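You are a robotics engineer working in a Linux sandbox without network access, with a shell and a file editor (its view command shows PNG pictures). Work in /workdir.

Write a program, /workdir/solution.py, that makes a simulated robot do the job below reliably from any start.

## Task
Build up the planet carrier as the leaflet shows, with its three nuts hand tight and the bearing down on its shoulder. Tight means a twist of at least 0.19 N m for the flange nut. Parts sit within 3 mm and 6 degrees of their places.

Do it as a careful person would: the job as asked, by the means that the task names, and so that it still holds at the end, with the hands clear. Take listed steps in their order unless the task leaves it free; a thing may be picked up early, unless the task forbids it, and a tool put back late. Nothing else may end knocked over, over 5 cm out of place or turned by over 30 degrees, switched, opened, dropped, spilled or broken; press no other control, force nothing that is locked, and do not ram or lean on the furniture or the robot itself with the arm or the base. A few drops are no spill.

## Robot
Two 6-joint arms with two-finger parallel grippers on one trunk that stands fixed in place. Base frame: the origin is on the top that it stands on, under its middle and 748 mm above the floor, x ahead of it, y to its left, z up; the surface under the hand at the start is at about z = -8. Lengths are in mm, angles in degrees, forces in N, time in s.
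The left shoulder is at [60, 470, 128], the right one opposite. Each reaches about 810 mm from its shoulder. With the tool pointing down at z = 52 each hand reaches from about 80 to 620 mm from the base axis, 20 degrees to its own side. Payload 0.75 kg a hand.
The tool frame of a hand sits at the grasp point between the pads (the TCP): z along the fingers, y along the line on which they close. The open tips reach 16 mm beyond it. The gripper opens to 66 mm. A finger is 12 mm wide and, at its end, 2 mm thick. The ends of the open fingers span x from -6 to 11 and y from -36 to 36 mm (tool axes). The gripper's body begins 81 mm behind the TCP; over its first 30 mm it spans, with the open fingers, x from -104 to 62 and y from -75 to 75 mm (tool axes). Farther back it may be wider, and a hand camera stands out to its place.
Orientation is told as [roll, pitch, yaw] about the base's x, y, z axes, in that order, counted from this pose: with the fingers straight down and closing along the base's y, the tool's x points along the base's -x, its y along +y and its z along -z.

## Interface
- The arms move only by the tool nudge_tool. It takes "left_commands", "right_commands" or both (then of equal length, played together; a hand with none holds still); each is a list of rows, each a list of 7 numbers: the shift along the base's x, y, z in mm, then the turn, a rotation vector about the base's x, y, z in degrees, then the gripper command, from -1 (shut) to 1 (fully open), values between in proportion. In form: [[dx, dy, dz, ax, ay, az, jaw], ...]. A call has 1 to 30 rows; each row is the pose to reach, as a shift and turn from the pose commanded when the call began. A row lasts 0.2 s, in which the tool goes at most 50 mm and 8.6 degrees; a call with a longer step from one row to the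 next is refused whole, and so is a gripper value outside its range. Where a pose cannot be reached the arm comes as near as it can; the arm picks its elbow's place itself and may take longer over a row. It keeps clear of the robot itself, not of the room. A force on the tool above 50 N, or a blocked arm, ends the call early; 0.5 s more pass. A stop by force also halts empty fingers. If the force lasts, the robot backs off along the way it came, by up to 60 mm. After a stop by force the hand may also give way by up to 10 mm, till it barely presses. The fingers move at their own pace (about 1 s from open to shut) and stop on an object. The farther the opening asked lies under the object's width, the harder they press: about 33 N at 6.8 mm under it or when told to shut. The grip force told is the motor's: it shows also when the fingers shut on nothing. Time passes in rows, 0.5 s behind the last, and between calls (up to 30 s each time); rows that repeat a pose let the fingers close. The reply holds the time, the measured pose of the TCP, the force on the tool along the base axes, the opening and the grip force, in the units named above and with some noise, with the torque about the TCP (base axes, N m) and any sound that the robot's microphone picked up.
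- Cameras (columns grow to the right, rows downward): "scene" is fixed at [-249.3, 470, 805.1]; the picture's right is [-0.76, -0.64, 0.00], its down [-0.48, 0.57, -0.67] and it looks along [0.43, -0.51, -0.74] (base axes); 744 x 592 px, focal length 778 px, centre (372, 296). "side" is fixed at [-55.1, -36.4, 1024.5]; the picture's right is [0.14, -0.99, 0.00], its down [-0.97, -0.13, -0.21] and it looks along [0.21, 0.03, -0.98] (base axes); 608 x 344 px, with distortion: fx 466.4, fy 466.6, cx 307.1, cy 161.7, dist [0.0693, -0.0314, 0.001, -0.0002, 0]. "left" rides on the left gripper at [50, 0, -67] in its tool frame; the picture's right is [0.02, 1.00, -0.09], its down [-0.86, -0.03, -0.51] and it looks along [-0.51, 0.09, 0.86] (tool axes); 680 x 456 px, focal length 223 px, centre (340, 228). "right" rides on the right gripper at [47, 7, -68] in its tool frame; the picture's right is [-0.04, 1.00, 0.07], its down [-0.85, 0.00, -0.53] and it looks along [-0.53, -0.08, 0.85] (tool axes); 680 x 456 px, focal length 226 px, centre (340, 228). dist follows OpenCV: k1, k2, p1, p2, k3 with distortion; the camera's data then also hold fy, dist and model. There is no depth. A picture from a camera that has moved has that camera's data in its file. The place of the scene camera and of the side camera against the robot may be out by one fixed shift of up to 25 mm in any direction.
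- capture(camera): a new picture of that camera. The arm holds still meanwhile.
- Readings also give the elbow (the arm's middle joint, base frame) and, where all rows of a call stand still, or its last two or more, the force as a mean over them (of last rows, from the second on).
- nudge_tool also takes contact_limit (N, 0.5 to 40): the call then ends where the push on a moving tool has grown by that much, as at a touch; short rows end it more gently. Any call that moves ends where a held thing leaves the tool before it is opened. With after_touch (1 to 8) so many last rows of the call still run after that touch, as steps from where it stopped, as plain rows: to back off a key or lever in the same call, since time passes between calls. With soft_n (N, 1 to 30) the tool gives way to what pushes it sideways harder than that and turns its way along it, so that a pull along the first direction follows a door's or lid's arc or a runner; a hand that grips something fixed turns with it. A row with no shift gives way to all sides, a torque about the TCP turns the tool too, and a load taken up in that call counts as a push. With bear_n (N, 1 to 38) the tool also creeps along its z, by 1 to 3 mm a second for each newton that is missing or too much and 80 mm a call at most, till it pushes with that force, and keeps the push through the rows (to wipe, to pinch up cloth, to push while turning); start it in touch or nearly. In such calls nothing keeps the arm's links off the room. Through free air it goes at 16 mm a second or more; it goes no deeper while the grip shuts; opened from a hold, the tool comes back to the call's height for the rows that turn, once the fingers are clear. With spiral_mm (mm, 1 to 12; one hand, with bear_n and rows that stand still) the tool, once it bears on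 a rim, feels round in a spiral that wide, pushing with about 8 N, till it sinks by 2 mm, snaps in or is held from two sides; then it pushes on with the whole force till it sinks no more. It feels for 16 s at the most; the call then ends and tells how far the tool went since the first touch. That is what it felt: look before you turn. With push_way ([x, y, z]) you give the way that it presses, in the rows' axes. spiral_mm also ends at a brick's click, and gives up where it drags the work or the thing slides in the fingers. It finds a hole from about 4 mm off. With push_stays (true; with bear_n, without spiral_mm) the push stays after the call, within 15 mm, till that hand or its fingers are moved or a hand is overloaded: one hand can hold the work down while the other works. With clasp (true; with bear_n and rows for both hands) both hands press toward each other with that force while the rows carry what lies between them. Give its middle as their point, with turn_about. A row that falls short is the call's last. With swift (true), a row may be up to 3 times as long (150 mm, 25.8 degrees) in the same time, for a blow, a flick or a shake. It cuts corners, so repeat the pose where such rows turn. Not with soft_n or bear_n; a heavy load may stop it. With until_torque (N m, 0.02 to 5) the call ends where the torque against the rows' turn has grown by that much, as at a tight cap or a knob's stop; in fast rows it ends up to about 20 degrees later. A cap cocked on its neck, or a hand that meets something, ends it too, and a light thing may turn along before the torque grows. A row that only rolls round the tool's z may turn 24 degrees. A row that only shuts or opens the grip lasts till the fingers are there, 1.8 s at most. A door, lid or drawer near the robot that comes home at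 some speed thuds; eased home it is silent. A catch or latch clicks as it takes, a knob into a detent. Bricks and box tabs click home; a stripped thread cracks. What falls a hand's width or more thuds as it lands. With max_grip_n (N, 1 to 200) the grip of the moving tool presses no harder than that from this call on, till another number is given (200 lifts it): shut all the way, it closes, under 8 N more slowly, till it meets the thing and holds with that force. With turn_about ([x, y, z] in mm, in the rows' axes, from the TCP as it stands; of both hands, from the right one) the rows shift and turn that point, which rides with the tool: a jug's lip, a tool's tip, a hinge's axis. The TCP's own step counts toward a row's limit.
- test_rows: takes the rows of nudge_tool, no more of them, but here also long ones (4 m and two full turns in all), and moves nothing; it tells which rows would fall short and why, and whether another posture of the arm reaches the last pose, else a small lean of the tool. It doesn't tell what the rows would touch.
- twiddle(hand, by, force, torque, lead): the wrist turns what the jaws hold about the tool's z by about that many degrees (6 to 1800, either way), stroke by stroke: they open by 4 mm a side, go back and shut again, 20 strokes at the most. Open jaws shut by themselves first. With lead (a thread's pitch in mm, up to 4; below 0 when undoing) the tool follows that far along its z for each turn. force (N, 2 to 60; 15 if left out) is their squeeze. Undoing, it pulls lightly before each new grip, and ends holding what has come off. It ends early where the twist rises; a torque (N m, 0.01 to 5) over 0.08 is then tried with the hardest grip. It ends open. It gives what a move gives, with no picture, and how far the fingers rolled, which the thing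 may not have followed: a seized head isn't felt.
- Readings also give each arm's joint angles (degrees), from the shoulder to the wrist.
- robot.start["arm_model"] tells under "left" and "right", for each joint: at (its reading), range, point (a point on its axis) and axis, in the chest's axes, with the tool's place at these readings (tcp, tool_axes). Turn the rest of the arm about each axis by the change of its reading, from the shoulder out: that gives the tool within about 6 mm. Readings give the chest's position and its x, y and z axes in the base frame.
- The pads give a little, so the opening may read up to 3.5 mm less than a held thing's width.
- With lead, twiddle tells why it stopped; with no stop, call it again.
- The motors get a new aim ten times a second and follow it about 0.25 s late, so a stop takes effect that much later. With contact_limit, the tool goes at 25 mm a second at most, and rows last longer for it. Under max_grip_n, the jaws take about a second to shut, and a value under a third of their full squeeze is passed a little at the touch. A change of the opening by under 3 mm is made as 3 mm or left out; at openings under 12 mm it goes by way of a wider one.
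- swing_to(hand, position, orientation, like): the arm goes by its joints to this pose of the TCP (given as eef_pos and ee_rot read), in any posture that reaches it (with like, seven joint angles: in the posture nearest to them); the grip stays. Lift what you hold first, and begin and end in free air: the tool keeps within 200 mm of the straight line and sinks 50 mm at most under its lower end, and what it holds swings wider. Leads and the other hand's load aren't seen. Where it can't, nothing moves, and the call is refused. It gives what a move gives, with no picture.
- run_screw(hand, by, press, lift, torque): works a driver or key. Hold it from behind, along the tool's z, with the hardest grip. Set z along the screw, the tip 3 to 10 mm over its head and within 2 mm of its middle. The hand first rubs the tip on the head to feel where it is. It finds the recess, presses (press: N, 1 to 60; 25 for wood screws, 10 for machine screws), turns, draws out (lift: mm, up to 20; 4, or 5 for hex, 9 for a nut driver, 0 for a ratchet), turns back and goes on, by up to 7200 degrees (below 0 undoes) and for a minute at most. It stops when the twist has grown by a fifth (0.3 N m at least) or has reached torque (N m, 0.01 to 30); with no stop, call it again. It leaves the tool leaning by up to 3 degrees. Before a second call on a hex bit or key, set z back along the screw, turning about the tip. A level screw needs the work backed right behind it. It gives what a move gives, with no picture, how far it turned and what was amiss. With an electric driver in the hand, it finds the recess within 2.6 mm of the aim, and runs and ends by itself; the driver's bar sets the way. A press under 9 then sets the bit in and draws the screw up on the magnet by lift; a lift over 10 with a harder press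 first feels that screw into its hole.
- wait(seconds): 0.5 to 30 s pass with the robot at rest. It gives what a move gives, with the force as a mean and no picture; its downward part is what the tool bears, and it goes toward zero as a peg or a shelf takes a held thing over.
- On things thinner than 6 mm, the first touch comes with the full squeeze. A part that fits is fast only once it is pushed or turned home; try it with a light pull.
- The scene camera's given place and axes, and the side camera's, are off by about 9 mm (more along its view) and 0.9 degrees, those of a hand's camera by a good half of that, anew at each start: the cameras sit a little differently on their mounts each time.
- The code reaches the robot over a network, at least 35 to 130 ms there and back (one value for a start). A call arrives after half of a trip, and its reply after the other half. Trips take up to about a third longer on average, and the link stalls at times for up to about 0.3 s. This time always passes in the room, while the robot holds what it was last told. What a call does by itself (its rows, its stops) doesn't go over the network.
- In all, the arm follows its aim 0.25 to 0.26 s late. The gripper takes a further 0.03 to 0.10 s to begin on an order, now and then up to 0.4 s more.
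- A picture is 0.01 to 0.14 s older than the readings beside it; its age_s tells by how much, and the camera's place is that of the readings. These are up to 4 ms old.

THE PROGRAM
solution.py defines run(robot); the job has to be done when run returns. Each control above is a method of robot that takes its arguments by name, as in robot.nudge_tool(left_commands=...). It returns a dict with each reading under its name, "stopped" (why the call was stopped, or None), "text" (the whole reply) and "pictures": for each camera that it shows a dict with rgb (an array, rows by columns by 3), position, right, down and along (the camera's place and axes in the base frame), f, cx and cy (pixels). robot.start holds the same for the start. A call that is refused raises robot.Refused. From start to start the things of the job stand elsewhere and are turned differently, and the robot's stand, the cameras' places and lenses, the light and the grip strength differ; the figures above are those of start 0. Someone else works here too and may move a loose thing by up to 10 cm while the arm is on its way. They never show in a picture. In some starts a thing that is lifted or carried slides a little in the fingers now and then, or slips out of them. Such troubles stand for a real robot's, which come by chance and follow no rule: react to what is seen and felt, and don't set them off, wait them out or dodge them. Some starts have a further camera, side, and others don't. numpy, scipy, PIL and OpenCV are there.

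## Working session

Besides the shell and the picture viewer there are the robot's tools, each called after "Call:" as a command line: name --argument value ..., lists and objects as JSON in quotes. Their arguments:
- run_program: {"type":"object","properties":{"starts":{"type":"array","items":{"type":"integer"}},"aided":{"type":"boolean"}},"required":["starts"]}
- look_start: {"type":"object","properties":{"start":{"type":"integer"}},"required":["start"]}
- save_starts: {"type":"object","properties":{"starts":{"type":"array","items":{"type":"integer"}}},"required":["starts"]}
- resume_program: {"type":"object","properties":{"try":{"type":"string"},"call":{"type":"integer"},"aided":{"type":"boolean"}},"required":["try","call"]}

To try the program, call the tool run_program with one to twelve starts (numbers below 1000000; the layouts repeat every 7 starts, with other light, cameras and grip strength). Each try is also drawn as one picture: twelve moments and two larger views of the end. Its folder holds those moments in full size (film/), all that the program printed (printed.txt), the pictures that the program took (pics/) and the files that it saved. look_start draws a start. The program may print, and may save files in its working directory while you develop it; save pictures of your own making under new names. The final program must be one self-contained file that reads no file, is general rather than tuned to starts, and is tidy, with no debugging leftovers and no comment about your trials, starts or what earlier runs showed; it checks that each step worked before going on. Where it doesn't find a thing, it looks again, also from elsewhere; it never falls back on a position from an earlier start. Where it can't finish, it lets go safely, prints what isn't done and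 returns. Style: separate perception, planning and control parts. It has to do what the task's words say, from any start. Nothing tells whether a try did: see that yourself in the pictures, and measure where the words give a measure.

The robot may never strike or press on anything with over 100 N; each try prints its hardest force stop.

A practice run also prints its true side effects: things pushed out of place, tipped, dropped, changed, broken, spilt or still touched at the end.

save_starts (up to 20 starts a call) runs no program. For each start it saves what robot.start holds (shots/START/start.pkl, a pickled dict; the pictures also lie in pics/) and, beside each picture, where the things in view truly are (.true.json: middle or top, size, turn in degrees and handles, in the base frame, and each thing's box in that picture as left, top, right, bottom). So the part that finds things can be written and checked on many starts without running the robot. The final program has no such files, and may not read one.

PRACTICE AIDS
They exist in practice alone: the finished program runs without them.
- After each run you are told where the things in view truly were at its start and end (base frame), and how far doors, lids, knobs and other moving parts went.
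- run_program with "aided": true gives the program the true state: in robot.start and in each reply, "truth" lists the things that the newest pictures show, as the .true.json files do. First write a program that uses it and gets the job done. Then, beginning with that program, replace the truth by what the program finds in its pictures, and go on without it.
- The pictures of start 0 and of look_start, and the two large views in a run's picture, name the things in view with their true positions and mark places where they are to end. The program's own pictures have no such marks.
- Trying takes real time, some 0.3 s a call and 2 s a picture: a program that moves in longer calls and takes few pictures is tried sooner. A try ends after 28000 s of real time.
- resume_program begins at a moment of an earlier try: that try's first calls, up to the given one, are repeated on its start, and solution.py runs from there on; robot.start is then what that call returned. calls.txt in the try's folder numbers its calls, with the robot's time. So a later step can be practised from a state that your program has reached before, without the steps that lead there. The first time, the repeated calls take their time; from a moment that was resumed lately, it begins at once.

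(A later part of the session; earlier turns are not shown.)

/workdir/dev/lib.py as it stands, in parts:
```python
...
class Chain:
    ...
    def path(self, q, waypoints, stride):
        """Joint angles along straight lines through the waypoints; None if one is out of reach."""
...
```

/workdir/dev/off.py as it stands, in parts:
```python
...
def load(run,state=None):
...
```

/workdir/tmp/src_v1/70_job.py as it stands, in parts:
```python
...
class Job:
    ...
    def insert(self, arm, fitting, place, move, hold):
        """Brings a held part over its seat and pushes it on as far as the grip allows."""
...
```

```bash
cd /workdir && cat src/00_head.py src/40_scene.py
```

```text
"""Builds up the planet carrier: pins, bushes, gears, cover, bearing and nuts.

The file has these parts: geometry, the parts' shapes, kinematics, perception, planning, control
and the job itself.  Lengths are in mm and angles in radians unless a name says otherwise.
"""
import contextlib
import copy
import functools
import itertools
from typing import NamedTuple

import cv2
import numpy as np

DEG = np.pi / 180
HANDS = ("left", "right")
UP = np.array([0.0, 0.0, 1.0])


class Failure(Exception):
    """A step did not work, but may if it is tried again."""


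class NoWay(Failure):
    """An arm can't get to a pose."""


class Stuck(Exception):
    """The job can't be finished."""


# ==================================================================================================
# Geometry
# ==================================================================================================

def rotation(vector):
    return cv2.Rodrigues(np.asarray(vector, float))[0]


def rotation_vector(matrix):
    return cv2.Rodrigues(np.asarray(matrix, float))[0].ravel()


def unit(vector):
    return vector / np.linalg.norm(vector, axis=-1, keepdims=True)


def heading(angle):
    return np.array([np.cos(angle), np.sin(angle), 0.0])


def azimuth(vector):
    return np.arctan2(vector[1], vector[0])


def wrap(angle, period=2 * np.pi):
    return (angle + period / 2) % period - period / 2


def apart(a, b):
    """Distance as seen from above."""
    return np.linalg.norm((np.asarray(a) - b)[..., :2], axis=-1)


def box_points(xs, ys, zs):
    return np.array(list(itertools.product(xs, ys, zs)), float)


def best_index(values):
    return np.unravel_index(values.argmax(), values.shape)


def swing(axes, pivots, point):
    """Shift of `point` and turn (6 rows) for a unit turn about each axis through its pivot."""
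    return np.vstack([np.cross(axes, point - pivots).T, np.transpose(axes)])


def slide(directions):
    """Shift and turn (6 rows) for a unit shift along each direction."""
    return np.vstack([np.transpose(directions), np.zeros((3, len(directions)))])


class Pose:
    """A rigid placement: rotation matrix R and position p."""

    def __init__(self, R, p):
        self.R = np.array(R, float)
        self.p = np.array(p, float)

    @staticmethod
    def upright(p, yaw=0.0):
        return Pose(rotation(UP * yaw), p)

    def __matmul__(self, other):
        return Pose(self.R @ other.R, self.apply(other.p))

    def apply(self, points):
        return np.asarray(points, float) @ self.R.T + self.p

    def inverse(self):
        return Pose(self.R.T, -self.R.T @ self.p)

    def shifted(self, shift):
        return Pose(self.R, self.p + shift)

    def stepped(self, step):
        """Shifted by step[:3] and turned about its own origin by step[3:]."""
        return Pose(rotation(step[3:]) @ self.R, self.p + step[:3])

    def step_to(self, other):
        return np.r_[other.p - self.p, rotation_vector(other.R @ self.R.T)]

    @property
    def yaw(self):
        return azimuth(self.R[:, 0])

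    @property
    def tilt(self):
        return np.arccos(np.clip(self.R[2, 2], -1, 1))


# ==================================================================================================
# Perception: the scene, and the arms' calibration on it
# ==================================================================================================

VIEW_SPREAD = np.repeat([0.25, 0.05 * DEG], 3)
UNCALIBRATED = np.repeat([20.0, 5 * DEG], 3)
WORK_AREA = (-60.0, -520.0, 400.0, 520.0)
SUSPECTED = 0.2
SEEN = 0.3
FOUND = 0.36
SURELY_SEEN = 0.45


def camera_rows(points, gradient, eye):
    """Pixels that edge points move along their normals when the camera shifts and turns."""
    return -np.c_[gradient, np.cross(points - eye, gradient)]


def finger_edges(opening):
    points, tangents = [], []
    for finger in fingers(opening):
        for first, last, count in FINGER_EDGES:
            points.append(np.linspace(finger[first], finger[last], count + 2)[1:-1])
            tangents.append(np.tile(unit(finger[last] - finger[first]), (count, 1)))
    return np.vstack(points), np.vstack(tangents)


def fit_freely(part, view, reach):
    """A big part as one view shows it, whose camera may be far from where it is thought to be."""
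    level = level_shifts(reach, 2.0)
    rises = np.arange(-(reach // 8), reach // 8 + 1) * 4.0
    shifts = np.vstack([level + unit(view.camera.p - part.pose.p) * rise for rise in rises])
    turns = all_turns(part.shape) if reach < 8 else np.radians([0, -3, 3, -6, 6])
    part = align(part, [view], (), shifts, turns)
    part = fit(part, [view], spread=UNCALIBRATED, blurs=(4, 3, 3, 2, 2, 1.5, 1, 1))
    return part, agreement(part, [view])


class Relief:
    """The height of what stands around a place, with its outlines drawn a little in and out."""

    REACH, PITCH = 130.0, 2.0

    def __init__(self, parts, place):
        self.corner = place[:2] - self.REACH
        cells = place + level_shifts(self.REACH, self.PITCH)
        self.strides = (int(np.sqrt(len(cells))), 1)
        self.heights = np.full((2, len(cells)), place[2], np.float32)
        for part, (heights, margin) in itertools.product(parts, zip(self.heights, (-2.5, 4.0))):
            solid = apart(cells, part.pose.p) >= part.shape.bore * part.is_upright - margin
            for *centre, radius, top in part.columns():
                inside = (apart(cells[:, :2], centre) < radius + margin) & solid
                heights[inside] = np.maximum(heights[inside], top)

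    def rises(self, part, shifts):
        """For each level shift, the least and the most by which the part must rise to lie on top."""
        skin = part.skin
        cells = np.add.outer(np.int32(shifts[:, :2] / self.PITCH) @ self.strides,
                             np.int32((skin[:, :2] - self.corner) / self.PITCH + 0.5) @ self.strides)
        return (self.heights.take(cells, axis=1, mode="clip") - np.float32(skin[:, 2])).max(axis=2)


class Search:
    """Looks for a part, however it lies, within 30 mm of the place of a probe."""

    DOUBT = 30
    NO_SHIFT = np.zeros((1, 3))

    def __init__(self, probe, views, others):
        self.probe, self.others, self.relief = probe, others, Relief(others, probe.pose.p)
        self.views = sorted(filter(lambda view: view.faces(probe), views),
                            key=lambda view: apart(view.project(probe.pose.p), view.centre * (1, 0.6)))

    def guesses(self):
        """Rough poses in which the shape seems to show, each with a score."""
        probe, shifts, guesses = self.probe, level_shifts(30, 2.0), []
        spun, views = probe.shape.spun(), self.views[:3]
        for turn, needs_prop in all_tilts(spun) if len(views) > 1 else ():
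            pose = Pose(turn @ probe.pose.R, probe.middle - turn[:, 2] * probe.height / 2)
            part = Part(spun, pose, probe.scale)
            least, most = self.relief.rises(part, shifts)
            landings = (shifts + np.outer(least, UP))[(most > least + 0.3) | (not needs_prop)]
            if len(landings):
                part = align(part, views, (), landings)
                score = echoes(part, views, self.others, self.NO_SHIFT, self.DOUBT)[0]
                guesses.append((probe.at(part.pose), score))
        return sorted(guesses, key=lambda guess: -guess[1])[:8]

    def refine(self, part):
        """A guess fitted freely, or as it would rest by itself if that fits as well, and its score."""
        views, others = self.views[:5], self.others
        part = align(part, views, others, box_points(*[(-1.2, 0, 1.2)] * 3), all_turns(part.shape))
        part = fit(part, views, others, np.repeat([3.0, 8 * DEG], 3), blurs=(2.5, 2, 1.5, 1, 1))
        least, most = self.relief.rises(part, self.NO_SHIFT)[:, 0]
        score = agreement(part, views, others, self.DOUBT) - 0.06 if least < 3 and most > -3 else 0.0
        rest = min(part.shape.rests, key=lambda rest: abs(rest * DEG - part.pose.tilt)) * DEG
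        if abs(rest - part.pose.tilt) < 15 * DEG:
            resting, _ = locate(self._resting(part, rest), views, others, 2.0)
            resting_score = agreement(resting, views, others, self.DOUBT)
            if resting_score > score:
                return resting, resting_score
        return part, score

    def _resting(self, part, tilt):
        tipping = heading(azimuth(part.pose.R[:, 2]) + np.pi / 2) * (tilt - part.pose.tilt)
        tipped = part.at(part.pose.stepped(np.r_[0, 0, 0, tipping]))
        tipped.pose = tipped.pose.shifted(part.middle - tipped.middle)
        return part.at(tipped.pose.shifted(UP * self.relief.rises(tipped, self.NO_SHIFT)[0]))


class Scene:
    """What is known: the table's height, the kit's size, the parts and the arms' errors."""

    def __init__(self, chains):
        self.chains = list(chains)
        self.to_mount = dict(KIT)
        self.lost_at = None
        self.reset()

    def reset(self):
        self.table, self.scale, self.parts = -8.0, 1.0, []
        for chain in self.chains:
            chain.errors[:] = 0

    def loose(self, shape):
        return [part for part in self.parts if part.shape is shape]

    def astray(self):
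        """The loose parts that have fallen over or lie on something."""
        return [part for part in self.parts[1:]
                if not part.is_upright or part.pose.p[2] > self.table + 7]

    def neighbours(self, parts):
        return [other for other in self.parts[1:] if other not in parts
                and any(apart(other.middle, part.middle) < other.radius + 45 for part in parts)]

    def missing(self):
        """The kind of each part that is still to be mounted and whose place isn't known."""
        return [shape for shape, count in self.to_mount.items()
                for _ in range(count - len(self.loose(shape)))]

    def note_mounted(self, fitting, place):
        self.carrier.shape = self.carrier.shape.joined(fitting.shape, np.r_[place, fitting.seat])
        self.to_mount[fitting.shape] -= 1

    @property
    def carrier(self):
        return self.parts[0]

    def discover_carrier(self, view):
        """Looks for the carrier in one view of an arm that need not be calibrated."""
        trials = [fit_freely(part, view, 2.0)
                  for scale in np.arange(0.86, 1.16, 0.03)
                  for part in spot(CARRIER, [view], scale, self.table, WORK_AREA, 2, pitch=2.0)]
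        part, score = max(trials, key=lambda trial: trial[1], default=(None, 0))
        if score < SEEN:
            return False
        self.scale = part.scale
        self.parts = [part.at(Pose.upright(np.r_[part.pose.p[:2], self.table], part.pose.yaw))]
        view.camera = self.carrier.pose @ part.pose.inverse() @ view.camera
        return True

    def register(self, view):
        """Places a view's camera by the carrier; False if the view does not show it."""
        best, best_score = None, SEEN
        for reach in (8.0, 32.0):
            part, score = fit_freely(self.carrier, view, reach)
            if score > best_score:
                best, best_score = part, score
            if score > 0.5:
                break
        if best:
            view.camera = self.carrier.pose @ best.pose.inverse() @ view.camera
        return best is not None

    def misfit(self, view):
        """How far the carrier seems to shift if the camera is put where the arm's model has it."""
        seen = view.camera.inverse().apply(self.carrier.pose.p)
        return np.linalg.norm(view.chain.camera(view.q).apply(seen) - self.carrier.pose.p)

    def adjust(self, views, blurs):
        """Bundle adjustment: fits the cameras, the arms' errors and the scene to all views."""
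        spread = np.concatenate([Chain.ERROR_SPREAD] * len(self.chains) + [(8.0, 0.08)]
                                + [(30.0, 30.0, 0.5)] * len(self.parts))
        for blur in blurs:
            state = np.concatenate([chain.errors for chain in self.chains]
                                   + [(self.table + 8, self.scale - 1), [0] * 3 * len(self.parts)])
            normal, right, solved = np.diag(spread ** -2.0), -state / spread ** 2, []
            for view in views:
                system = self._equations(view, blur, len(spread))
                system = system.T @ system
                solved.append(np.linalg.solve(system[:6, :6], system[:6, 6:]))
                reduced = system[6:-1, 6:] - system[6:-1, :6] @ solved[-1]
                normal, right = normal + reduced[:, :-1], right + reduced[:, -1]
            step = np.linalg.solve(normal, right)
            for view, camera in zip(views, solved):
                view.camera = view.camera.stepped(camera @ np.r_[-step, 1])
            self._apply(step)

    def _equations(self, view, blur, count):
        """Weighted rows of one view: its camera's step, the common unknowns, the wanted value."""
        errors = len(Chain.ERROR_SPREAD)
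        own, common = 6 + errors * self.chains.index(view.chain), 6 + errors * len(self.chains)
        tie = np.zeros((6, count + 7))
        tie[:, :6] = np.eye(6)
        tie[:, own:own + errors] = -view.chain.error_jacobian(view.q)
        tie[:, -1] = view.camera.step_to(view.chain.camera(view.q))
        blocks = [tie / VIEW_SPREAD[:, None]]

        mount, (points, tangents) = view.chain.mount(), finger_edges(view.opening)
        normals = view.normals(points, tangents, mount)
        offset, weight = view.nearest_edges(view.project(points, mount), normals, 2 * blur)
        rows = np.zeros((len(points), count + 7))
        gradient = view.gradient(points, normals, mount)
        rows[:, own + errors - 6:own + errors] = camera_rows(points, gradient, mount.p)
        rows[:, -1] = offset
        blocks.append(rows * np.sqrt(0.005 * weight)[:, None])

        for index, part in enumerate(self.parts):
            matched = view.faces(part) and view.match(part, self.parts, blur)
            if matched and (len(self.parts) == 1 or agreement(part, [view], self.parts) > 0.2):
                points, gradient, offset, weight = matched
                arms, first = points - part.pose.p, common + 2 + 3 * index
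                rows = np.zeros((len(points), count + 7))
                rows[:, :6] = camera_rows(points, gradient, view.camera.p)
                rows[:, common] = gradient[:, 2]
                rows[:, common + 1] = (gradient * arms).sum(1) / self.scale * (index == 0)
                rows[:, first:first + 3] = np.c_[gradient[:, :2], np.cross(arms, gradient)[:, 2]]
                rows[:, -1] = offset
                blocks.append(rows * np.sqrt(weight)[:, None])
        return np.vstack(blocks)

    def _apply(self, step):
        for chain in self.chains:
            chain.errors, step = chain.errors + step[:len(chain.errors)], step[len(chain.errors):]
        self.table, self.scale = self.table + step[0], self.scale + step[1]
        for part, (x, y, turn) in zip(self.parts, step[2:].reshape(-1, 3)):
            part.pose, part.scale = part.pose.stepped(np.r_[x, y, step[0], 0, 0, turn]), self.scale

    def detect(self, shape, views, count):
        """Up to `count` parts of a shape that stand on the table and are not yet in the scene."""
        trials = []
        for part in spot(shape, views, self.scale, self.table, WORK_AREA, 3 * len(self.parts) + 6):
            near = [view for view in views if view.faces(part)]
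            if near and has_room(part, self.parts):
                trials.append(locate(part, near, self.parts, 2.0))
        return likeliest(trials, SEEN)[:count]

    def tiles(self, targets, reach):
        """Places on the table, 60 mm apart, that cover what lies within reach of the targets."""
        tiles = box_points(np.arange(-100, 520, 60), np.arange(-600, 601, 60), [self.table])
        return tiles[apart(tiles[:, None, :2], np.array(targets)[:, :2]).min(axis=1) < reach]

    def scan(self, shape, views, tiles, least):
        """Parts of a kind around the tiles, however they lie, that are not yet in the scene."""
        others = self.parts[1:] if shape is self.carrier.shape else self.parts
        views = [view.without(others) for view in views]
        searches = [Search(Part(shape, Pose.upright(tile, self.carrier.pose.yaw), self.scale), views,
                           [other for other in others if apart(other.pose.p, tile) < 200])
                    for tile in tiles]
        guesses = [(search, part, score) for search in searches for part, score in search.guesses()
                   if all(apart(part.middle, chain.shoulder) > 130 for chain in self.chains)]
        guesses.sort(key=lambda guess: -guess[2])
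        trials = [search.refine(part) for search, part, _ in guesses[:40]]
        P('scan', shape.name, [(p.middle.round().tolist(), round(p.pose.tilt / DEG), round(azimuth(p.pose.R[:, 2]) / DEG), round(float(s), 2)) for p, s in sorted(trials, key=lambda t: -t[1])[:4]])  #dev
        return likeliest(trials, least)

    def follow(self, part, view, hidden_by=(), trust=1.0):
        """Measures a part anew; returns how far it has moved, or None if it is not to be seen."""
        others = [other for other in self.parts if other is not part] + list(hidden_by)
        z = self.table if part.pose.p[2] < self.table + 7 else part.pose.p[2]
        level = part.at(Pose.upright((*part.pose.p[:2], z), part.pose.yaw)) if part.is_upright else part
        found = fit(level, [view], others, np.r_[trust, trust, ON_TABLE[2:5], trust / part.radius])
        score = agreement(found, [view], others)
        moved, moved_score = locate(level, [view], others, 6.0)
        if moved_score > score + 0.08:
            found, score = moved, moved_score
        P('follow', part.shape.name, found.pose.p - part.pose.p, round(wrap(found.pose.yaw - part.pose.yaw) / DEG, 1), round(score, 2), round(moved_score, 2)); draw(view, [found] + others, 'follow')  #dev
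        if score < SEEN:
            return None
        distance, part.pose = apart(found.pose.p, part.pose.p), found.pose
        return distance

    def refresh(self, views):
        """Measures anew the parts that the views should show; returns those that they don't."""
        gone = []
        for part in self.parts:
            near = [view for view in views
                    if view.faces(part) and len(view.evidence(part, self.parts)) > 40]
            if len(near) > 1:
                found, score = locate(part, near, self.parts, 6.0)
                P('refresh', part.shape.name, found.pose.p - part.pose.p, len(near), round(score, 2))  #dev
                if score > SEEN:
                    part.pose = found.pose
                else:
                    gone.append(part)
        return gone

    def seated(self, fitting, place):
        """The part as it is to sit on the carrier."""
        pose = Pose.upright(self.carrier.point((*place, fitting.seat)), self.carrier.pose.yaw)
        return Part(fitting.shape, pose, self.scale)

    def on_seat(self, fitting, place, views, least):
        """The part that the views show on its counterpart and how far it stands proud, or None."""
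        seated, big = self.seated(fitting, place), fitting.shape is COVER
        way = (fitting.entry - fitting.seat) * self.scale
        part = align(seated, views, self.parts, np.outer(np.arange(-2, way + 4, 0.5), UP),
                     (0.0,) if big else all_turns(fitting.shape))
        slack = np.r_[0.15, 0.15, 3.0, 0.2 * DEG, 0.2 * DEG, 0.1] * (10 if big else 1)
        part = fit(part, views, self.parts, slack)
        score, proud = agreement(part, views, self.parts), part.pose.p[2] - seated.pose.p[2]
        P('on_seat', part.shape.name, round(proud, 2), round(score, 2), round(part.pose.tilt / DEG, 1)); draw(views[0], [part, self.carrier], 'seat')  #dev
        return (part, proud) if score > least and proud < way - 2.5 else None


def has_room(part, others):
    columns = np.vstack([other.columns() for other in others] + [MAST[:1]])
    return (apart(columns[:, :2], part.middle[:2]) - columns[:, 2]).min() > 0.75 * part.radius - 2


def likeliest(trials, least):
    """Of parts with their scores, the best first, those that reach `least` and don't overlap."""
    found = []
    for part, score in sorted(trials, key=lambda trial: -trial[1]):
        if score > least and has_room(part, found):
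            found.append(part)
    return found


def measure_hold(load, view):
    """A held part as it sits in the tool now, for it may have slid; None if it isn't seen."""
    big = load.shape is COVER
    tilt = (2.0 if big else 0.1) * DEG
    before = load.at(view.tool @ load.pose)
    turns = all_turns(load.shape) if not big else np.radians(np.arange(-20, 21, 2))
    slid = align(before, [view], (), np.outer(np.arange(-10, 16, 0.5), UP), turns)
    slid = fit(slid, [view], (), np.r_[0.3, 0.3, 3.0, tilt, tilt, 0.1])
    score = agreement(slid, [view])
    P('hold', load.shape.name, view.tool.R.T @ (slid.pose.p - before.pose.p), view.tool.R.T @ before.pose.step_to(slid.pose)[3:] / DEG, round(agreement(before, [view]), 2), round(score, 2)); draw(view, [slid], 'hold')  #dev
    return slid.at(view.tool.inverse() @ slid.pose) if score > SEEN else None
```

```bash
cd /workdir && cat src/50_plan.py
```

```text
# ==================================================================================================
# Planning
# ==================================================================================================

HOVER = 36.0
FINGER_ROOM = 14.0
GRIP_TURNS = np.radians(np.arange(0, 360, 10))
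STEEPNESS = 2.4
AROUND = ring(1.0, 0.0, 12)[0]
WIDE_OPEN = 66.0
PAD = np.array([3.0, 0.0, 11.0])  # midway between the pads' ends, in tool axes
PAD_ON_AXIS = PAD * UP
LEANS = np.radians(np.arange(-56, 57, 8))
FINGER_SECTIONS = np.array([(-70, -32, 24, 8, 40), (-40, -22, 20, 5, 26), (-10, -11, 14, 2, 12),
                            (16, -2, 9, 0, 2)], float)  # z, then the spans in x and in y


def finger_points():
    layers = []
    for z in np.linspace(-70, 16, 15):
        x0, x1, y0, y1 = (np.interp(z, FINGER_SECTIONS[:, 0], c) for c in FINGER_SECTIONS.T[1:])
        layers.append(box_points(np.linspace(x0, x1, 5), np.linspace(y0, y1, 3), [z]))
    return np.vstack(layers)


FINGER_POINTS = finger_points()
BODY_POINTS = np.vstack([
    box_points(np.linspace(-104, 62, 7), np.linspace(-75, 75, 7), (-81, -110)),
    box_points((-140, -50, 0, 50), (-50, 0, 50), (-145,)),
    box_points((-50, 0, 50), (-50, 0, 50), (-200,)),
    box_points((35, 55, 75), (-22, 0, 22), (-58, -90))])


def gripper_points(opening):
    finger = FINGER_POINTS + (0, opening / 2, 0)
    return np.vstack([finger, finger * (1, -1, 1), BODY_POINTS])


def opening_for(width):
    return min(width + FINGER_ROOM, WIDE_OPEN)


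def pinching(point, yaw, lean=0.0, pad=PAD):
    """The tool with its pads at a point, or a little above it if they lean."""
    tool = tool_pose((0, 0, 0), yaw, lean)
    return tool.shifted(point + 5 * abs(lean) * UP - tool.apply(pad))


def grips(part, lean):
    """The poses in which the tool can stand around an upright part."""
    pad = PAD_ON_AXIS if part.shape is NUT and not lean else PAD
    return [pinching(part.point(part.shape.pinch), part.pose.yaw + turn, lean, pad)
            for turn in (GRIP_TURNS[::6] if part.shape is NUT else GRIP_TURNS)]


def odd_grips(part, lean):
    """The poses in which the tool can pinch a part, however that lies.

    Each comes with the width between the pads, and with whether the part keeps its turn in them.
    """
    axis, length, pinches = part.pose.R[:, 2], part.shape.height, []
    if part.is_upright:
        yield from ((tool, part.width, True) for tool in grips(part, lean))
    else:
        across = [rotation(axis * turn) @ heading(azimuth(axis) + np.pi / 2) for turn in GRIP_TURNS]
        pinches = [(line, width * part.scale, part.point(UP * height), True)
                   for line in across for width, height in part.shape.pinches]
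        pinches += [(way * axis, length * part.scale, part.middle, True) for way in (1, -1)]
    for line in map(heading, GRIP_TURNS):
        spread = (part.skin - part.middle) @ line
        pinches.append((line, np.ptp(spread), part.middle + line * (spread.max() + spread.min()) / 2, False))
    for line, width, point, is_firm in pinches:
        if abs(line[2]) < np.sin(26 * DEG):
            tool = tool_pose((0, 0, 0), azimuth(line) - np.pi / 2, roll=np.arcsin(line[2]))
            tool = tool.stepped(np.r_[0, 0, 0, line * lean])
            tool = tool.shifted(point - 1.5 * UP - tool.apply(PAD))
            points = tool.apply(gripper_points(width + 2))
            rise = max(part.skin[:, 2].min() + 1 - points[:, 2].min(), 0.0)
            if rise < 4.5 and not part.hides(points + UP * rise, tool.apply(-1e4 * UP), 0.0).any():
                yield tool.shifted(UP * rise), width, is_firm


def setting_down(load, place, yaw, lean):
    """The tool's pose in which its load just touches the table at a place."""
    tool = tool_pose((0, 0, 0), yaw, lean)
    placed = load.at(tool @ load.pose)
    return tool.shifted(place - np.r_[placed.middle[:2], placed.skin[:, 2].min()])


def holding(load, target, like):
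    """The tool's pose, turned about as `like` is, that has its load upright at the target."""
    turn = wrap(like.yaw - (target @ load.pose.inverse()).yaw)
    if load.shape is COVER:
        turn -= wrap(turn, COVER.period)
    return target @ Pose.upright((0, 0, 0), turn) @ load.pose.inverse()


def sag(chain, tool):
    """The shift by which the aim must lie above a pose that the tool is to reach in free air."""
    return UP * apart(tool.p, chain.shoulder) / 28


def home(chain):
    position = np.array([190.0, 0.62 * chain.shoulder[1], 200.0])
    return tool_pose(position, azimuth(position - chain.shoulder))


def way_home(chain, tool):
    """Waypoints from a pose anywhere, as high as the arm gets, so as to pass over the leaflet."""
    def highest(pose):
        raised = (pose.shifted(UP * rise) for rise in np.arange(345 - pose.p[2], 0, -10))
        return next((high for high in raised if chain.reaches_easily(high)), pose)

    return [highest(tool), highest(home(chain)), home(chain)]


class Move(NamedTuple):
    """How an arm takes a part and where it lets go."""
    chain: Chain
    part: Part
    width: float  # of the part between the pads
    opening: float  # of the fingers as they come down
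    grip: Pose  # of the tool, in the part's axes
    release: Pose  # of the tool


class Planner:
    """Chooses poses and routes that the arms reach and that keep clear of everything."""

    def __init__(self, scene):
        self.scene = scene
        shoulders = [chain.shoulder[:2] for chain in scene.chains]
        self.stand = np.vstack([MAST] + [SHOULDER + (*xy, 0, 0) for xy in shoulders])
        self.open_table = np.vstack([xy + 200 * AROUND[:, :2] for xy in shoulders])
        self.failed = []

    @contextlib.contextmanager
    def trying(self, tool):
        """If what is done within this fails, poses like the given one count less from then on."""
        try:
            yield
        except Failure:
            self.failed.append(tool)
            raise

    def _mistrust(self, tool):
        return sum(12.0 for other in self.failed if apart(tool.p, other.p) < 15
                   and np.linalg.norm(tool.step_to(other)[3:]) < 25 * DEG)

    # ---- room ------------------------------------------------------------------------------------

    def _columns(self, ignore=(), above=-np.inf):
        parts = [part.columns() for part in self.scene.parts if part not in ignore]
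        columns = np.vstack([np.zeros((0, 4))] + parts)
        return columns[columns[:, 3] > above]

    def _inside(self, points):
        """How far points keep from the unseen room.

        The table is free around the arms and where parts have been; beyond, things may rise like a
        steep board.
        """
        free = [part.pose.p + (part.radius + 30) * AROUND for part in self.scene.parts]
        free = np.vstack([self.open_table] + [points[:, :2] for points in free])
        hull = self.open_table = cv2.convexHull(np.float32(free))[:, 0]
        outward = unit(np.roll(hull, -1, axis=0) - hull) @ [[0, -1], [1, 0]]
        beyond = (points[:, :2] @ outward.T - (hull @ outward.T).max(axis=0)).max(axis=1)
        for chain in self.scene.chains:
            beyond = np.minimum(beyond, apart(points, chain.shoulder) - 255)
        return (points[:, 2] - self.scene.table) / STEEPNESS - beyond

    def clearance(self, tool, opening, columns=None):
        """The gripper's least distance from the parts, the robot's stand and the unseen room."""
        points = tool.apply(gripper_points(opening))
        columns = np.vstack([self.stand, self._columns() if columns is None else columns])
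        columns = columns[(columns[:, 3] > points[:, 2].min()) & (apart(columns[:, :3], tool.p) < 330)]
        beside = np.hypot(points[:, :1] - columns[:, 0], points[:, 1:2] - columns[:, 1]) - columns[:, 2]
        return min(np.maximum(beside, points[:, 2:] - columns[:, 3]).min(initial=np.inf),
                   self._inside(points).min(), tool.apply(BODY_POINTS)[:, 2].min() - self.scene.table - 4)

    def free_spots(self, part):
        """Roomy places on the table, those first that lie on a short way to the carrier."""
        spots = box_points(np.arange(50, 260, 15), np.arange(-330, 331, 15), [self.scene.table])
        columns = np.vstack([self._columns([part]), self.stand + (0, 0, 30, 0)])
        room = (apart(spots[:, None, :2], columns[:, :2]) - columns[:, 2]).min(axis=1)
        room = np.minimum(room, self._inside(spots)) - part.radius
        way = apart(spots, part.pose.p) + 2 * apart(spots, self.scene.carrier.pose.p)
        chosen = []
        for i in np.argsort(way - 8 * np.minimum(room, 45)):
            if room[i] > 14 and all(apart(spots[i], other) > 45 for other in chosen):
                chosen.append(spots[i])
        return chosen[:8]

    # ---- views -----------------------------------------------------------------------------------

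    def viewpoint(self, chain, target, height, turn=0.0, lean=0.0, roll=0.0):
        """A tool pose whose camera sees `target`; `turn` counts from the way the arm points."""
        yaw = azimuth(target[:2] - chain.shoulder[:2]) + turn
        tool = tool_pose((0, 0, self.scene.table + height), yaw, lean, roll)
        camera = tool @ chain.mount()
        sight = camera.R @ (0, -0.35, 1)
        seen = camera.p + sight * (self.scene.table - camera.p[2]) / sight[2]
        return tool.shifted(np.r_[target[:2] - seen[:2], 0])

    def first_safe(self, chain, choices):
        """A list of the first of the poses that the arm can safely take, if there is one."""
        safe = (tool for tool in choices if self.clearance(tool, WIDE_OPEN) > 12
                and chain.reaches_easily(tool.shifted(sag(chain, tool))))
        return list(itertools.islice(safe, 1))

    def calibration_poses(self, chain):
        """Views of the carrier in which each wrist joint takes several angles."""
        variants = itertools.cycle([(140, 5, 0), (108, -8, 14), (120, 20, -14), (105, 0, 0),
                                    (128, 16, 16), (112, -6, -16)])
        for turn, (height, *tilt) in zip(np.linspace(-120, 120, 18), variants):
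            yield from self.first_safe(chain, (
                self.viewpoint(chain, self.scene.carrier.pose.p, height + more, *np.radians([turn, *tilt]))
                for more in (0, 20)))

    def survey_poses(self, chain, targets, turn, lowest):
        """For each target the lowest safe view from right above it, if there is one."""
        for target in targets:
            yield from self.first_safe(chain, (
                self.viewpoint(chain, target, height, (turn + more) * DEG, 12 * DEG)
                for height in range(lowest, 231, 30) for more in (0, 25, -25, 50, -50, 80, -80)))

    # ---- routes ----------------------------------------------------------------------------------

    def route(self, chain, q, goal, opening, load, stride):
        """Joint angles up, across and down to the goal, in an arc around the mast if need be."""
        points, floor = gripper_points(opening), 95.0
        if load:
            points = np.vstack([points, load.skin])
            floor = max([part.height for part in self.scene.parts[1:]] + [15]) + 15
        best, best_clearance, goal = None, -np.inf, goal.shifted(sag(chain, goal))
        lines = (chain.path(q, between + [goal], stride) for between in ([], [home(chain)]))
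        for line, lift, bulge in itertools.product(filter(None, lines), (0, 60), (0, 35, 80)):
            tools = [chain.tool(angles) for angles in [q] + line]
            tools = [tool.shifted(bulge * np.sin(phase) * heading(azimuth(tool.p)) - sag(chain, tool))
                     for tool, phase in zip(tools, np.linspace(0, np.pi, len(tools)))]
            tools = self._raised(tools, points, floor + lift)
            aims = [tool.shifted(sag(chain, tool)) for tool in tools]
            path = chain.path(q, aims + [goal], 1.3 * stride)
            clearances = [self.clearance(tool, opening) for tool in tools]
            if path and min(clearances) > best_clearance + 2:
                best, best_clearance = path, min(clearances)
                if best_clearance > min(14, clearances[0], clearances[-1]) - 2:
                    break
        if best is None:
            raise NoWay("the arm has no way there")
        return best

    def _raised(self, tools, points, floor):
        """The poses at heights that take the given points of the tool over everything."""
        columns, heights = self._columns(), []
        for tool in tools:
            placed = tool.apply(points)
            near = apart(placed[:, None, :2], columns[:, :2]) - columns[:, 2] < 20
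            over = np.where(near, columns[:, 3] + 28, -np.inf)
            needed = np.maximum(over.max(axis=1, initial=self.scene.table + floor),
                                placed[:, 2] + STEEPNESS * (6 - self._inside(placed)))
            heights.append(tool.p[2] + (needed - placed[:, 2]).max())
        places = np.array([tool.p for tool in tools])
        heights = np.maximum(heights, places[[0, -1], 2].min())
        heights[[0, -1]] = np.maximum(heights[[0, -1]], places[[0, -1], 2])
        along = np.cumsum(np.r_[0, apart(places[1:], places[:-1])])
        heights = (heights - np.abs(along[:, None] - along)).max(axis=1)
        return [tool.shifted(UP * (z - tool.p[2])) for tool, z in zip(tools, heights)]

    # ---- grips -----------------------------------------------------------------------------------

    @staticmethod
    def _ease(chain, tool):
        """How easily the arm comes down to a pose; -inf if it doesn't."""
        q = chain.solve(tool) if apart(tool.p, chain.shoulder) < 750 else None
        above = None if q is None else chain.solve(tool.shifted(UP * 90), q)
        if (above is None or above[2] < 32 * DEG or q[4] < 20 * DEG or above[4] < 12 * DEG
                or max(abs(q[5]), abs(above[5])) > 160 * DEG):
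            return -np.inf
        return -abs(q[5]) * (10 if apart(tool.p, chain.shoulder) < 220 else 1)

    def _rate(self, chain, tools, width, ignore):
        """How good each pose is for the tool to come down to; -inf for those that won't do."""
        columns = self._columns(ignore)
        rooms = [self.clearance(tool, opening_for(width), columns) for tool in tools]
        return np.array([min(room, 9.0) + self._ease(chain, tool) - self._mistrust(tool)
                         if room > 2 else -np.inf for tool, room in zip(tools, rooms)])

    def plan_reach(self, part):
        """The arm and the pose that suit best to stand upright around a part."""
        tools = grips(part, 0.0)
        merits = np.array([self._rate(chain, tools, part.width, ()) for chain in self.scene.chains])
        if merits.max() == -np.inf:
            raise Failure("no hand can get at the %s" % part.shape.name)
        i, j = best_index(merits)
        return self.scene.chains[i], tools[j]

    def plan_mounting(self, parts, seated):
        """How one of the parts gets from where it stands onto the seat; None if none does."""
        parts = [part for part in parts if part.shape is seated.shape and part.is_upright]
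        for lean in np.radians([0] if seated.shape is NUT else [0, 8, -8]) if parts else ():
            releases, best, best_merit = grips(seated, lean), None, -np.inf
            for chain in self.scene.chains:
                ends = self._rate(chain, releases, seated.width, parts)
                for part in parts if ends.max() > -np.inf else ():
                    tools = grips(part, lean)
                    merits = np.add.outer(self._rate(chain, tools, part.width, [part]), ends)
                    merits -= apart(part.pose.p, seated.pose.p) / 50
                    if part.shape is COVER:
                        turns = np.subtract.outer(GRIP_TURNS, GRIP_TURNS)
                        merits[np.abs(wrap(turns, COVER.period)) > DEG] = -np.inf
                    i, j = best_index(merits)
                    if merits[i, j] > best_merit:
                        best_merit = merits[i, j]
                        best = Move(chain, part, part.width, opening_for(part.width),
                                    part.pose.inverse() @ tools[i], releases[j])
            if best:
                return best
        return None

    # ---- parts that can't be mounted from where they are -------------------------------------------

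    def plan_rescue(self, part, seated):
        """How a part gets to stand at a better place, or a step toward that; None if it can't."""
        spots = self.free_spots(part)
        if part.shape is seated.shape:
            spots = [spot for spot in spots if self._mounts_from(part, spot, seated)]
        if part.is_upright:
            spots = [spot for spot in spots if np.linalg.norm(spot - part.pose.p) > 12]
        reaches = functools.lru_cache(None)(lambda chain, tool: self._ease(chain, tool) > -np.inf)
        options = sorted(itertools.product(self.scene.chains, self._rescues(part)),
                         key=lambda option: apart(option[0].shoulder, part.pose.p) / 100 - option[1][0])
        hopeless = set()
        for chain, (_, tool, width, opening, lean, rest) in options:
            if reaches(chain, tool):
                load = part.at(tool.inverse() @ part.pose)
                kind = (chain, lean, rest, setting_down(load, np.zeros(3), 0.0, lean).p[2] // 4)
                release = kind not in hopeless and self._release(chain, part, load, width, lean, spots)
                if release:
                    return Move(chain, part, width, opening, load.pose.inverse(), release)
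                hopeless.add(kind)
        return None

    def _mounts_from(self, part, spot, seated):
        pose, part.pose = part.pose, Pose.upright(spot)
        move = self.plan_mounting([part], seated)
        part.pose = pose
        return move is not None

    def _rescues(self, part):
        """Merit, tool pose, width, opening, lean at letting go and the part's tilt after that."""
        columns = self._columns([part], above=part.skin[:, 2].min() + 3)
        for lean in LEANS[2:-2]:
            for tool, width, is_firm in odd_grips(part, lean):
                openings = np.minimum(width + np.array([FINGER_ROOM, 9.0, 5.0]), WIDE_OPEN)
                margin, opening = max((self._margin(part, tool, width, opening, columns), opening)
                                      for opening in openings)
                if margin < 0.5:
                    continue
                merit = (2 * margin - 6 * abs(tool.R[2, 1]) - 5 * lean ** 2 - width / 10
                         + 30 * is_firm - self._mistrust(tool))
                axis = tool.R.T @ part.pose.R[:, 2]
                for final in LEANS:
                    tilt = np.arccos(np.clip(-axis @ (-np.sin(final), 0, np.cos(final)), -1, 1))
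                    rest, fall = part.shape.settling(tilt / DEG)
                    yield merit - 5 * final ** 2 - (rest + fall) / 9, tool, width, opening, final, rest

    def _margin(self, part, tool, width, opening, columns):
        """By how much the open fingers may stray as they come straight down to a grip."""
        if part.hides(tool.apply(gripper_points(opening)), tool.p + 1e4 * UP, 1.0).any():
            return 0.0
        return min(self.clearance(tool, opening, columns), 1 + (opening - width) / 4)

    def _release(self, chain, part, load, width, lean, spots):
        """The best pose to let go of a load at the first spot that has one, or None."""
        for spot in spots:
            tools = [setting_down(load, spot, yaw * DEG, lean) for yaw in range(0, 360, 20)]
            merits = self._rate(chain, tools, width, [part])
            for i in np.argsort(-merits):
                if merits[i] > -np.inf and self._can_go_on(part, tools[i] @ load.pose):
                    return tools[i]
        return None

    def _can_go_on(self, part, pose):
        """Whether a part that is let go in a pose stands then, or can be taken from its head's side."""
        if part.shape.settling(pose.tilt / DEG)[0] in (0, 180):
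            return True
        pinch = np.r_[part.at(pose).point(part.shape.pinch)[:2], self.scene.table + part.radius]
        tools = [pinching(pinch, azimuth(way * pose.R[:, 2]), way * 40 * DEG) for way in (1, -1)]
        return any(self._rate(chain, tools, part.width, [part]).max() > -np.inf
                   for chain in self.scene.chains)

    # ---- screwing ----------------------------------------------------------------------------------

    def roll_range(self, chain, q, opening):
        """The angles between which the last joint can roll without the gripper meeting anything."""
        ends = []
        for way in (-1, 1):
            end = q[5]
            for angle in np.arange(q[5], way * 166 * DEG, way * 5 * DEG):
                if self.clearance(chain.tool(np.r_[q[:5], angle]), opening) < 2:
                    break
                end = angle
            ends.append(end)
        return ends
```

```bash
cd /workdir && ls runs | tail -20; grep -n -E "tighten|stroke|regrip" runs/025_start36/dbg.txt | tail -90 | cut -c1-150
```

```text
023_start28
023_start29
023_start32
023_start33
024_start35
024_start36
024_start37
024_start38
024_start39
024_start40
024_start41
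024_start44
025_start36
025_start42
025_start43
025_start45
025_start46
025_start47
025_start48
025_start51
359:stroke 877 162 -1.6 0.02 15.1
362:regrip [ 0.28  0.32 -1.22] [ 0.19 -0.12  0.14] 15.1
365:stroke 886 162 0.8 0.04 15.1
368:regrip [-0.49 -0.58 -0.69] [-0.07  0.05  1.2 ] 15.1
371:stroke 892 162 -0.3 0.06 15.1
374:regrip [ 0.23  0.01 -1.42] [ 0.09 -0.04 -1.22] 15.1
377:stroke 898 162 0.2 0.05 15.1
380:regrip [ 0.8   1.02 -1.11] [ 0.15 -0.2  -1.02] 15.1
383:stroke 904 162 -0.3 0.05 15.1
386:regrip [ 0.22  0.48 -1.41] [ 0.04 -0.1  -1.49] 15.1
398:stroke 920 161 4.5 -0.05 15.1
401:regrip [-0.44 -0.78 -1.78] [ 0.23  0.4  -0.33] 15.1
413:stroke 938 162 -0.8 -0.05 15.1
416:regrip [0.71 0.8  0.62] [ 0.39 -0.05  0.23] 15.1
428:stroke 958 162 1.2 0.03 15.1
431:regrip [-1.05 -0.26 -1.44] [0.26 0.05 0.09] 15.1
440:stroke 977 -26 -6.2 -0.1 15.1
443:regrip [ 0.08 -0.22 -1.64] [ 0.14 -0.01  0.17] 15.1
450: tighten -22.4 [271.1  -5.1  58.2] 17.9 0.21 0.03 15.4
451: tighten -20.2 [271.1  -5.2  58.2] 18.9 0.24 0.03 15.4
452: tighten -17.5 [271.2  -5.3  58.2] 17.2 0.24 0.03 15.4
455: tighten -15.1 [271.4  -5.9  58.2] 24.0 0.26 0.03 15.4
456: tighten -13.1 [271.3  -5.9  58.2] 24.0 0.35 0.03 15.4
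480:stroke 1058 164 -1.0 0.06 15.1
483:regrip [ 0.75  0.81 -1.09] [ 0.37 -0.22  0.23] 15.1
486:stroke 1068 165 0.5 0.05 15.1
489:regrip [-0.81  0.03 -0.59] [-0.09  0.07 -0.21] 15.1
492:stroke 1075 164 -0.6 0.05 15.1
495:regrip [-0.09 -0.04 -0.2 ] [-0.07 -0.02  0.84] 15.1
498:stroke 1081 164 0.0 0.08 15.1
501:regrip [ 0.69  0.71 -0.32] [ 0.07 -0.19  0.36] 15.1
504:stroke 1087 164 -0.5 0.0 15.1
507:regrip [-1.28 -1.13  0.  ] [-0.59  0.29 -0.07] 15.1
519:stroke 1106 164 2.2 -0.05 15.1
522:regrip [ 0.69  0.61 -0.85] [-0.2   0.37  0.02] 15.1
534:stroke 1124 164 0.1 -0.01 15.1
537:regrip [-0.58 -0.05 -1.31] [-0.2   0.61  0.34] 15.1
552:stroke 1145 165 -0.2 0.07 15.1
555:regrip [ 0.62 -0.69  0.25] [-0.65 -0.71  0.88] 15.1
562: tighten 106.0 [188.1 -29.2  60.4] 15.3 0.16 0.04 15.1
563: tighten 108.7 [187.9 -30.8  60.3] 15.6 0.2 0.04 15.4
564: tighten 111.2 [188.  -30.7  60.2] 16.1 0.23 0.04 15.4
570: tighten 112.6 [187.6 -31.5  58.2] 23.3 0.27 0.04 15.1
571: tighten 115.5 [187.5 -32.2  58.1] 23.3 0.27 0.04 15.4
572: tighten 117.8 [187.7 -31.9  58. ] 26.5 0.24 0.04 15.4
575: tighten 119.4 [187.7 -31.8  58.1] 32.3 0.25 0.04 15.4
576: tighten 122.3 [187.7 -32.2  58.2] 27.8 0.23 0.04 15.4
577: tighten 124.3 [187.6 -32.   58.1] 31.7 0.25 0.04 15.4
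579: tighten 125.9 [187.6 -32.3  58.1] 35.9 0.26 0.04 15.4
593:regrip [ 0.41 -0.31 -1.39] [-0.18 -0.41 -0.37] 15.1
602:stroke 1228 23 -4.6 0.0 15.1
605:regrip [ 0.66 -0.36 -0.71] [-0.41 -1.06 -0.49] 15.1
611: tighten 21.0 [188.4 -34.7  58.7] 15.2 0.27 0.05 15.4
612: tighten 18.5 [188.6 -34.4  58.6] 15.6 0.28 0.05 15.4
613: tighten 15.6 [189.  -34.6  58.5] 15.9 0.22 0.05 15.4
616: tighten 13.9 [189.4 -34.9  57.8] 20.8 0.28 0.05 15.4
617: tighten 11.5 [189.8 -35.1  57.8] 21.2 0.34 0.05 15.4
658:stroke 1356 164 1.8 0.06 15.1
661:regrip [-0.08 -0.36 -0.62] [-0.15  0.04 -0.12] 15.1
664:stroke 1370 164 -4.6 0.1 15.1
667:regrip [-0.51 -1.13  0.75] [-0.21  0.02  0.31] 15.1
670:stroke 1381 164 0.0 0.08 15.1
673:regrip [0.12 0.21 0.83] [-0.02  0.05 -0.98] 15.1
676:stroke 1387 164 -0.3 0.09 15.1
679:regrip [-0.08  0.19  0.17] [-0.07  0.15 -1.15] 15.1
682:stroke 1393 164 0.2 0.07 15.1
685:regrip [-0.03  0.25  0.42] [-0.08  0.12 -1.79] 15.1
696:stroke 1408 164 4.5 -0.09 15.1
699:regrip [0.13 0.69 0.38] [ 0.27 -0.02 -0.92] 15.1
710:stroke 1423 163 5.1 0.01 15.1
713:regrip [ 0.25  0.7  -0.77] [ 0.53 -0.16 -1.58] 15.1
724:stroke 1438 163 3.1 -0.06 15.1
727:regrip [-1.05 -0.3  -1.16] [ 0.56  0.07 -0.05] 15.1
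735:stroke 1450 -55 -5.0 -0.15 15.1
738:regrip [0.49 0.25 0.91] [ 0.88 -0.16 -0.13] 15.1
745: tighten -53.1 [ 209.6 -111.4   60.7] 14.4 0.21 0.04 15.4
746: tighten -50.5 [ 209.6 -111.1   60.6] 14.8 0.19 0.04 15.4
747: tighten -48.0 [ 209.4 -110.9   60.7] 15.5 0.19 0.04 15.4
753: tighten -46.0 [ 209.2 -111.1   58.3] 23.9 0.26 0.04 15.4
754: tighten -43.3 [ 208.5 -111.6   58.2] 23.8 0.25 0.04 15.4
755: tighten -40.2 [ 208.5 -111.    58.1] 23.6 0.19 0.04 15.4
760: tighten -37.8 [ 208.5 -110.7   58.1] 29.9 0.22 0.04 15.4
761: tighten -35.0 [ 208.  -110.7   58.2] 30.1 0.2 0.04 15.4
762: tighten -32.7 [ 207.9 -110.5   58.2] 31.7 0.21 0.04 15.4
764: tighten -29.8 [ 207.5 -110.3   58.2] 29.6 0.19 0.04 15.4
```

```bash
cd /workdir && ls runs/025_start36; cat dev/dev.py dev/job.py | head -150; python3 - <<'E'
import pickle,sys
sys.path.insert(0,'dev')
L=pickle.load(open('runs/025_start36/log.pkl','rb'))
print(type(L),len(L)); 
for e in L[::-1]:
    r=e[2] if isinstance(e,tuple) else e
    if isinstance(r,dict) and r.get('truth'):
        for t in r['truth']: print(t)
        break
E
```

```text
calls.txt
dbg.txt
film
film.png
log.pkl
ov
pics
printed.txt
scans.pkl
solution.py
state.pkl


# ---- dev harness ----
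import pickle, time, os, sys, traceback
np.set_printoptions(precision=2,suppress=True,linewidth=220)
LOG=[];NPIC=[0]
def P(*a): print(*a,file=open("dbg.txt","a"))
class Spy:
    def __init__(s,r):
        s._r=r; s.start=r.start; s.Refused=r.Refused; s.n=0; s.truth=None; LOG.append(('start',None,s._strip(r.start)))
    def _strip(s,r):
        d={k:v for k,v in r.items() if k!='pictures'}
        d['pictures']={c:{k:v for k,v in p.items() if k!='rgb'} for c,p in (r.get('pictures') or {}).items()}
        return d
    def __getattr__(s,name):
        def f(**k):
            r=getattr(s._r,name)(**k); s.n+=1; LOG.append((name,k,s._strip(r))); s.last=r if 'time_s' in r else getattr(s,'__dict__').get('last')
            if r.get('truth'): s.truth=r['truth']
            return r
        return f
_vi=View.__init__
def _vinit(s,picture,*a):
    _vi(s,picture,*a); s.rgb=np.asarray(picture['rgb']); s.n=len(LOG)-1
View.__init__=_vinit
def draw(view,parts,name,k=2):
    im=cv2.resize(np.ascontiguousarray(view.rgb[...,::-1]),None,fx=k,fy=k,interpolation=cv2.INTER_CUBIC)
    for p in parts:
        pts,_=view.edges_of(p,parts)
        if len(pts):
            for u in (view.project(pts)+.5)*k-.5: cv2.circle(im,tuple(int(v) for v in np.round(u*8)),8,(0,255,0),-1,cv2.LINE_AA,3)
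    os.makedirs('ov',exist_ok=True); cv2.imwrite(f'ov/{view.n:04d}_{name}.jpg',im)
def errs(ch): return ch.errors/np.repeat([DEG,DEG,1,DEG,1,1,DEG],3)
job_run=run
def run(robot):
    spy=Spy(robot)
    try: main(spy)
    except Exception: P(traceback.format_exc()); print(traceback.format_exc()[-90:])
    finally: pickle.dump(LOG,open('log.pkl','wb'))
def savestate(J):
    S=J.scene
    pickle.dump(([(a.chain.errors,a.chain.told_mount.R,a.chain.told_mount.p,a.aim) for a in J.arms],S.table,S.scale,[(p.shape.name,p.pose.R,p.pose.p) for p in S.parts],J.arms[0].robot.start['arm_model']),open('state.pkl','wb'))
def dev_bearings(J,W,V):
    S=J.scene; savestate(J.hands)
    for p in S.parts: P('found',p.shape.name,p.pose.p,round(agreement(p,[v for v in V+W if v.faces(p)],S.parts),2))
    P('scale',S.scale,'table',S.table,'n',len(W),len(V),'call',len(LOG)-1)
    for a in J.hands.arms: P('errs',errs(a.chain))
    P('misfit',np.array([S.misfit(w) for w in W]))
    if len(S.parts)<15: print('only',len(S.parts))
SCANS=[];MOUNTED=[]
def dev_found(J,part,views):
    for v in views[:1]: draw(v,[part]+J.scene.parts,'found')
    T=[e for e in (J.hands.arm.robot.truth or []) if e['name'].split()[-1]==part.shape.name]
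    if T:
        e=min(T,key=lambda e:np.linalg.norm(np.subtract(e['centre'],part.middle)))
        P('  truth',np.subtract(e['centre'],part.middle).round(1),e.get('tilt'))
_scan=Scene.scan
def scan(s,shape,views,tiles,least):
    t=time.process_time(); r=_scan(s,shape,views,tiles,least)
    SCANS.append((shape.name,[v.n for v in views],tiles,least,[(p.shape.name,p.pose.R,p.pose.p) for p in s.parts],list(MOUNTED),[(p.pose.R,p.pose.p) for p in r]))
    pickle.dump(SCANS,open('scans.pkl','wb')); P('  scan',len(SCANS)-1,'took',round(time.process_time()-t),len(tiles),len(views)); return r
Scene.scan=scan
_nm=Scene.note_mounted
def nm(s,f,place): _nm(s,f,place); MOUNTED.append((LEAFLET.index(f),place)); P('MOUNTED',f.shape.name,len(LOG)-1)
Scene.note_mounted=nm
def main(robot):
    job_run(robot); P('DONE',time.process_time())
<class 'list'> 1559
{'name': 'planet pin', 'centre': [195.0, -73.0, 18.0], 'size': [15.0, 15.0, 41.0], 'yaw': -94.0, 'tilt': 0, 'foot_top_z': [-2.0, 39.0]}
{'name': 'flanged bush', 'centre': [249.0, -112.0, 21.0], 'size': [30.0, 30.0, 23.0], 'yaw': -166.0, 'tilt': 0, 'foot_top_z': [9.0, 33.0]}
{'name': 'planet gear', 'centre': [249.0, -112.0, 23.0], 'size': [47.0, 47.0, 21.0], 'yaw': 124.0, 'tilt': 0, 'foot_top_z': [12.0, 33.0]}
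{'name': 'planet pin', 'centre': [249.0, -112.0, 18.0], 'size': [15.0, 15.0, 41.0], 'yaw': -22.0, 'tilt': 0, 'foot_top_z': [-2.0, 39.0]}
{'name': 'flanged bush', 'centre': [257.0, -46.0, 21.0], 'size': [30.0, 30.0, 23.0], 'yaw': -54.0, 'tilt': 0, 'foot_top_z': [9.0, 33.0]}
{'name': 'planet gear', 'centre': [257.0, -45.0, 23.0], 'size': [47.0, 47.0, 21.0], 'yaw': -65.0, 'tilt': 0, 'foot_top_z': [12.0, 33.0]}
{'name': 'planet pin', 'centre': [257.0, -46.0, 18.0], 'size': [15.0, 15.0, 41.0], 'yaw': -159.0, 'tilt': 0, 'foot_top_z': [-2.0, 39.0]}
{'name': 'flanged bush', 'centre': [195.0, -73.0, 21.0], 'size': [30.0, 30.0, 23.0], 'yaw': 102.0, 'tilt': 0, 'foot_top_z': [9.0, 33.0]}
{'name': 'planet gear', 'centre': [195.0, -73.0, 23.0], 'size': [47.0, 47.0, 21.0], 'yaw': 127.0, 'tilt': 0, 'foot_top_z': [12.0, 33.0]}
{'name': 'carrier cover', 'centre': [233.0, -77.0, 53.0], 'size': [123.0, 123.0, 37.0], 'yaw': -36.0, 'tilt': 0, 'foot_top_z': [34.0, 71.0]}
{'name': 'blue-sealed bearing', 'centre': [233.0, -77.0, 61.0], 'size': [45.0, 45.0, 11.0], 'yaw': 15.0, 'tilt': 0, 'foot_top_z': [55.0, 66.0]}
{'name': 'flange nut', 'centre': [204.0, -117.0, 46.0], 'size': [21.0, 21.0, 12.0], 'yaw': -48.0, 'tilt': 0, 'foot_top_z': [40.0, 52.0]}
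{'name': 'flange nut', 'centre': [214.0, -32.0, 46.0], 'size': [21.0, 21.0, 12.0], 'yaw': 129.0, 'tilt': 0, 'foot_top_z': [40.0, 52.0]}
{'name': 'flange nut', 'centre': [283.0, -82.0, 46.0], 'size': [21.0, 21.0, 12.0], 'yaw': 10.0, 'tilt': 0, 'foot_top_z': [40.0, 52.0]}
{'name': 'planet carrier', 'centre': [234.0, -77.0, 25.0], 'size': [125.0, 125.0, 58.0], 'yaw': -156.0, 'tilt': 0, 'foot_top_z': [-4.0, 54.0]}
{'name': 'leaflet', 'centre': [522.0, -101.0, 127.0], 'size': [416.0, 191.0, 262.0], 'yaw': -92.0, 'tilt': 0, 'foot_top_z': [-4.0, 259.0]}
```

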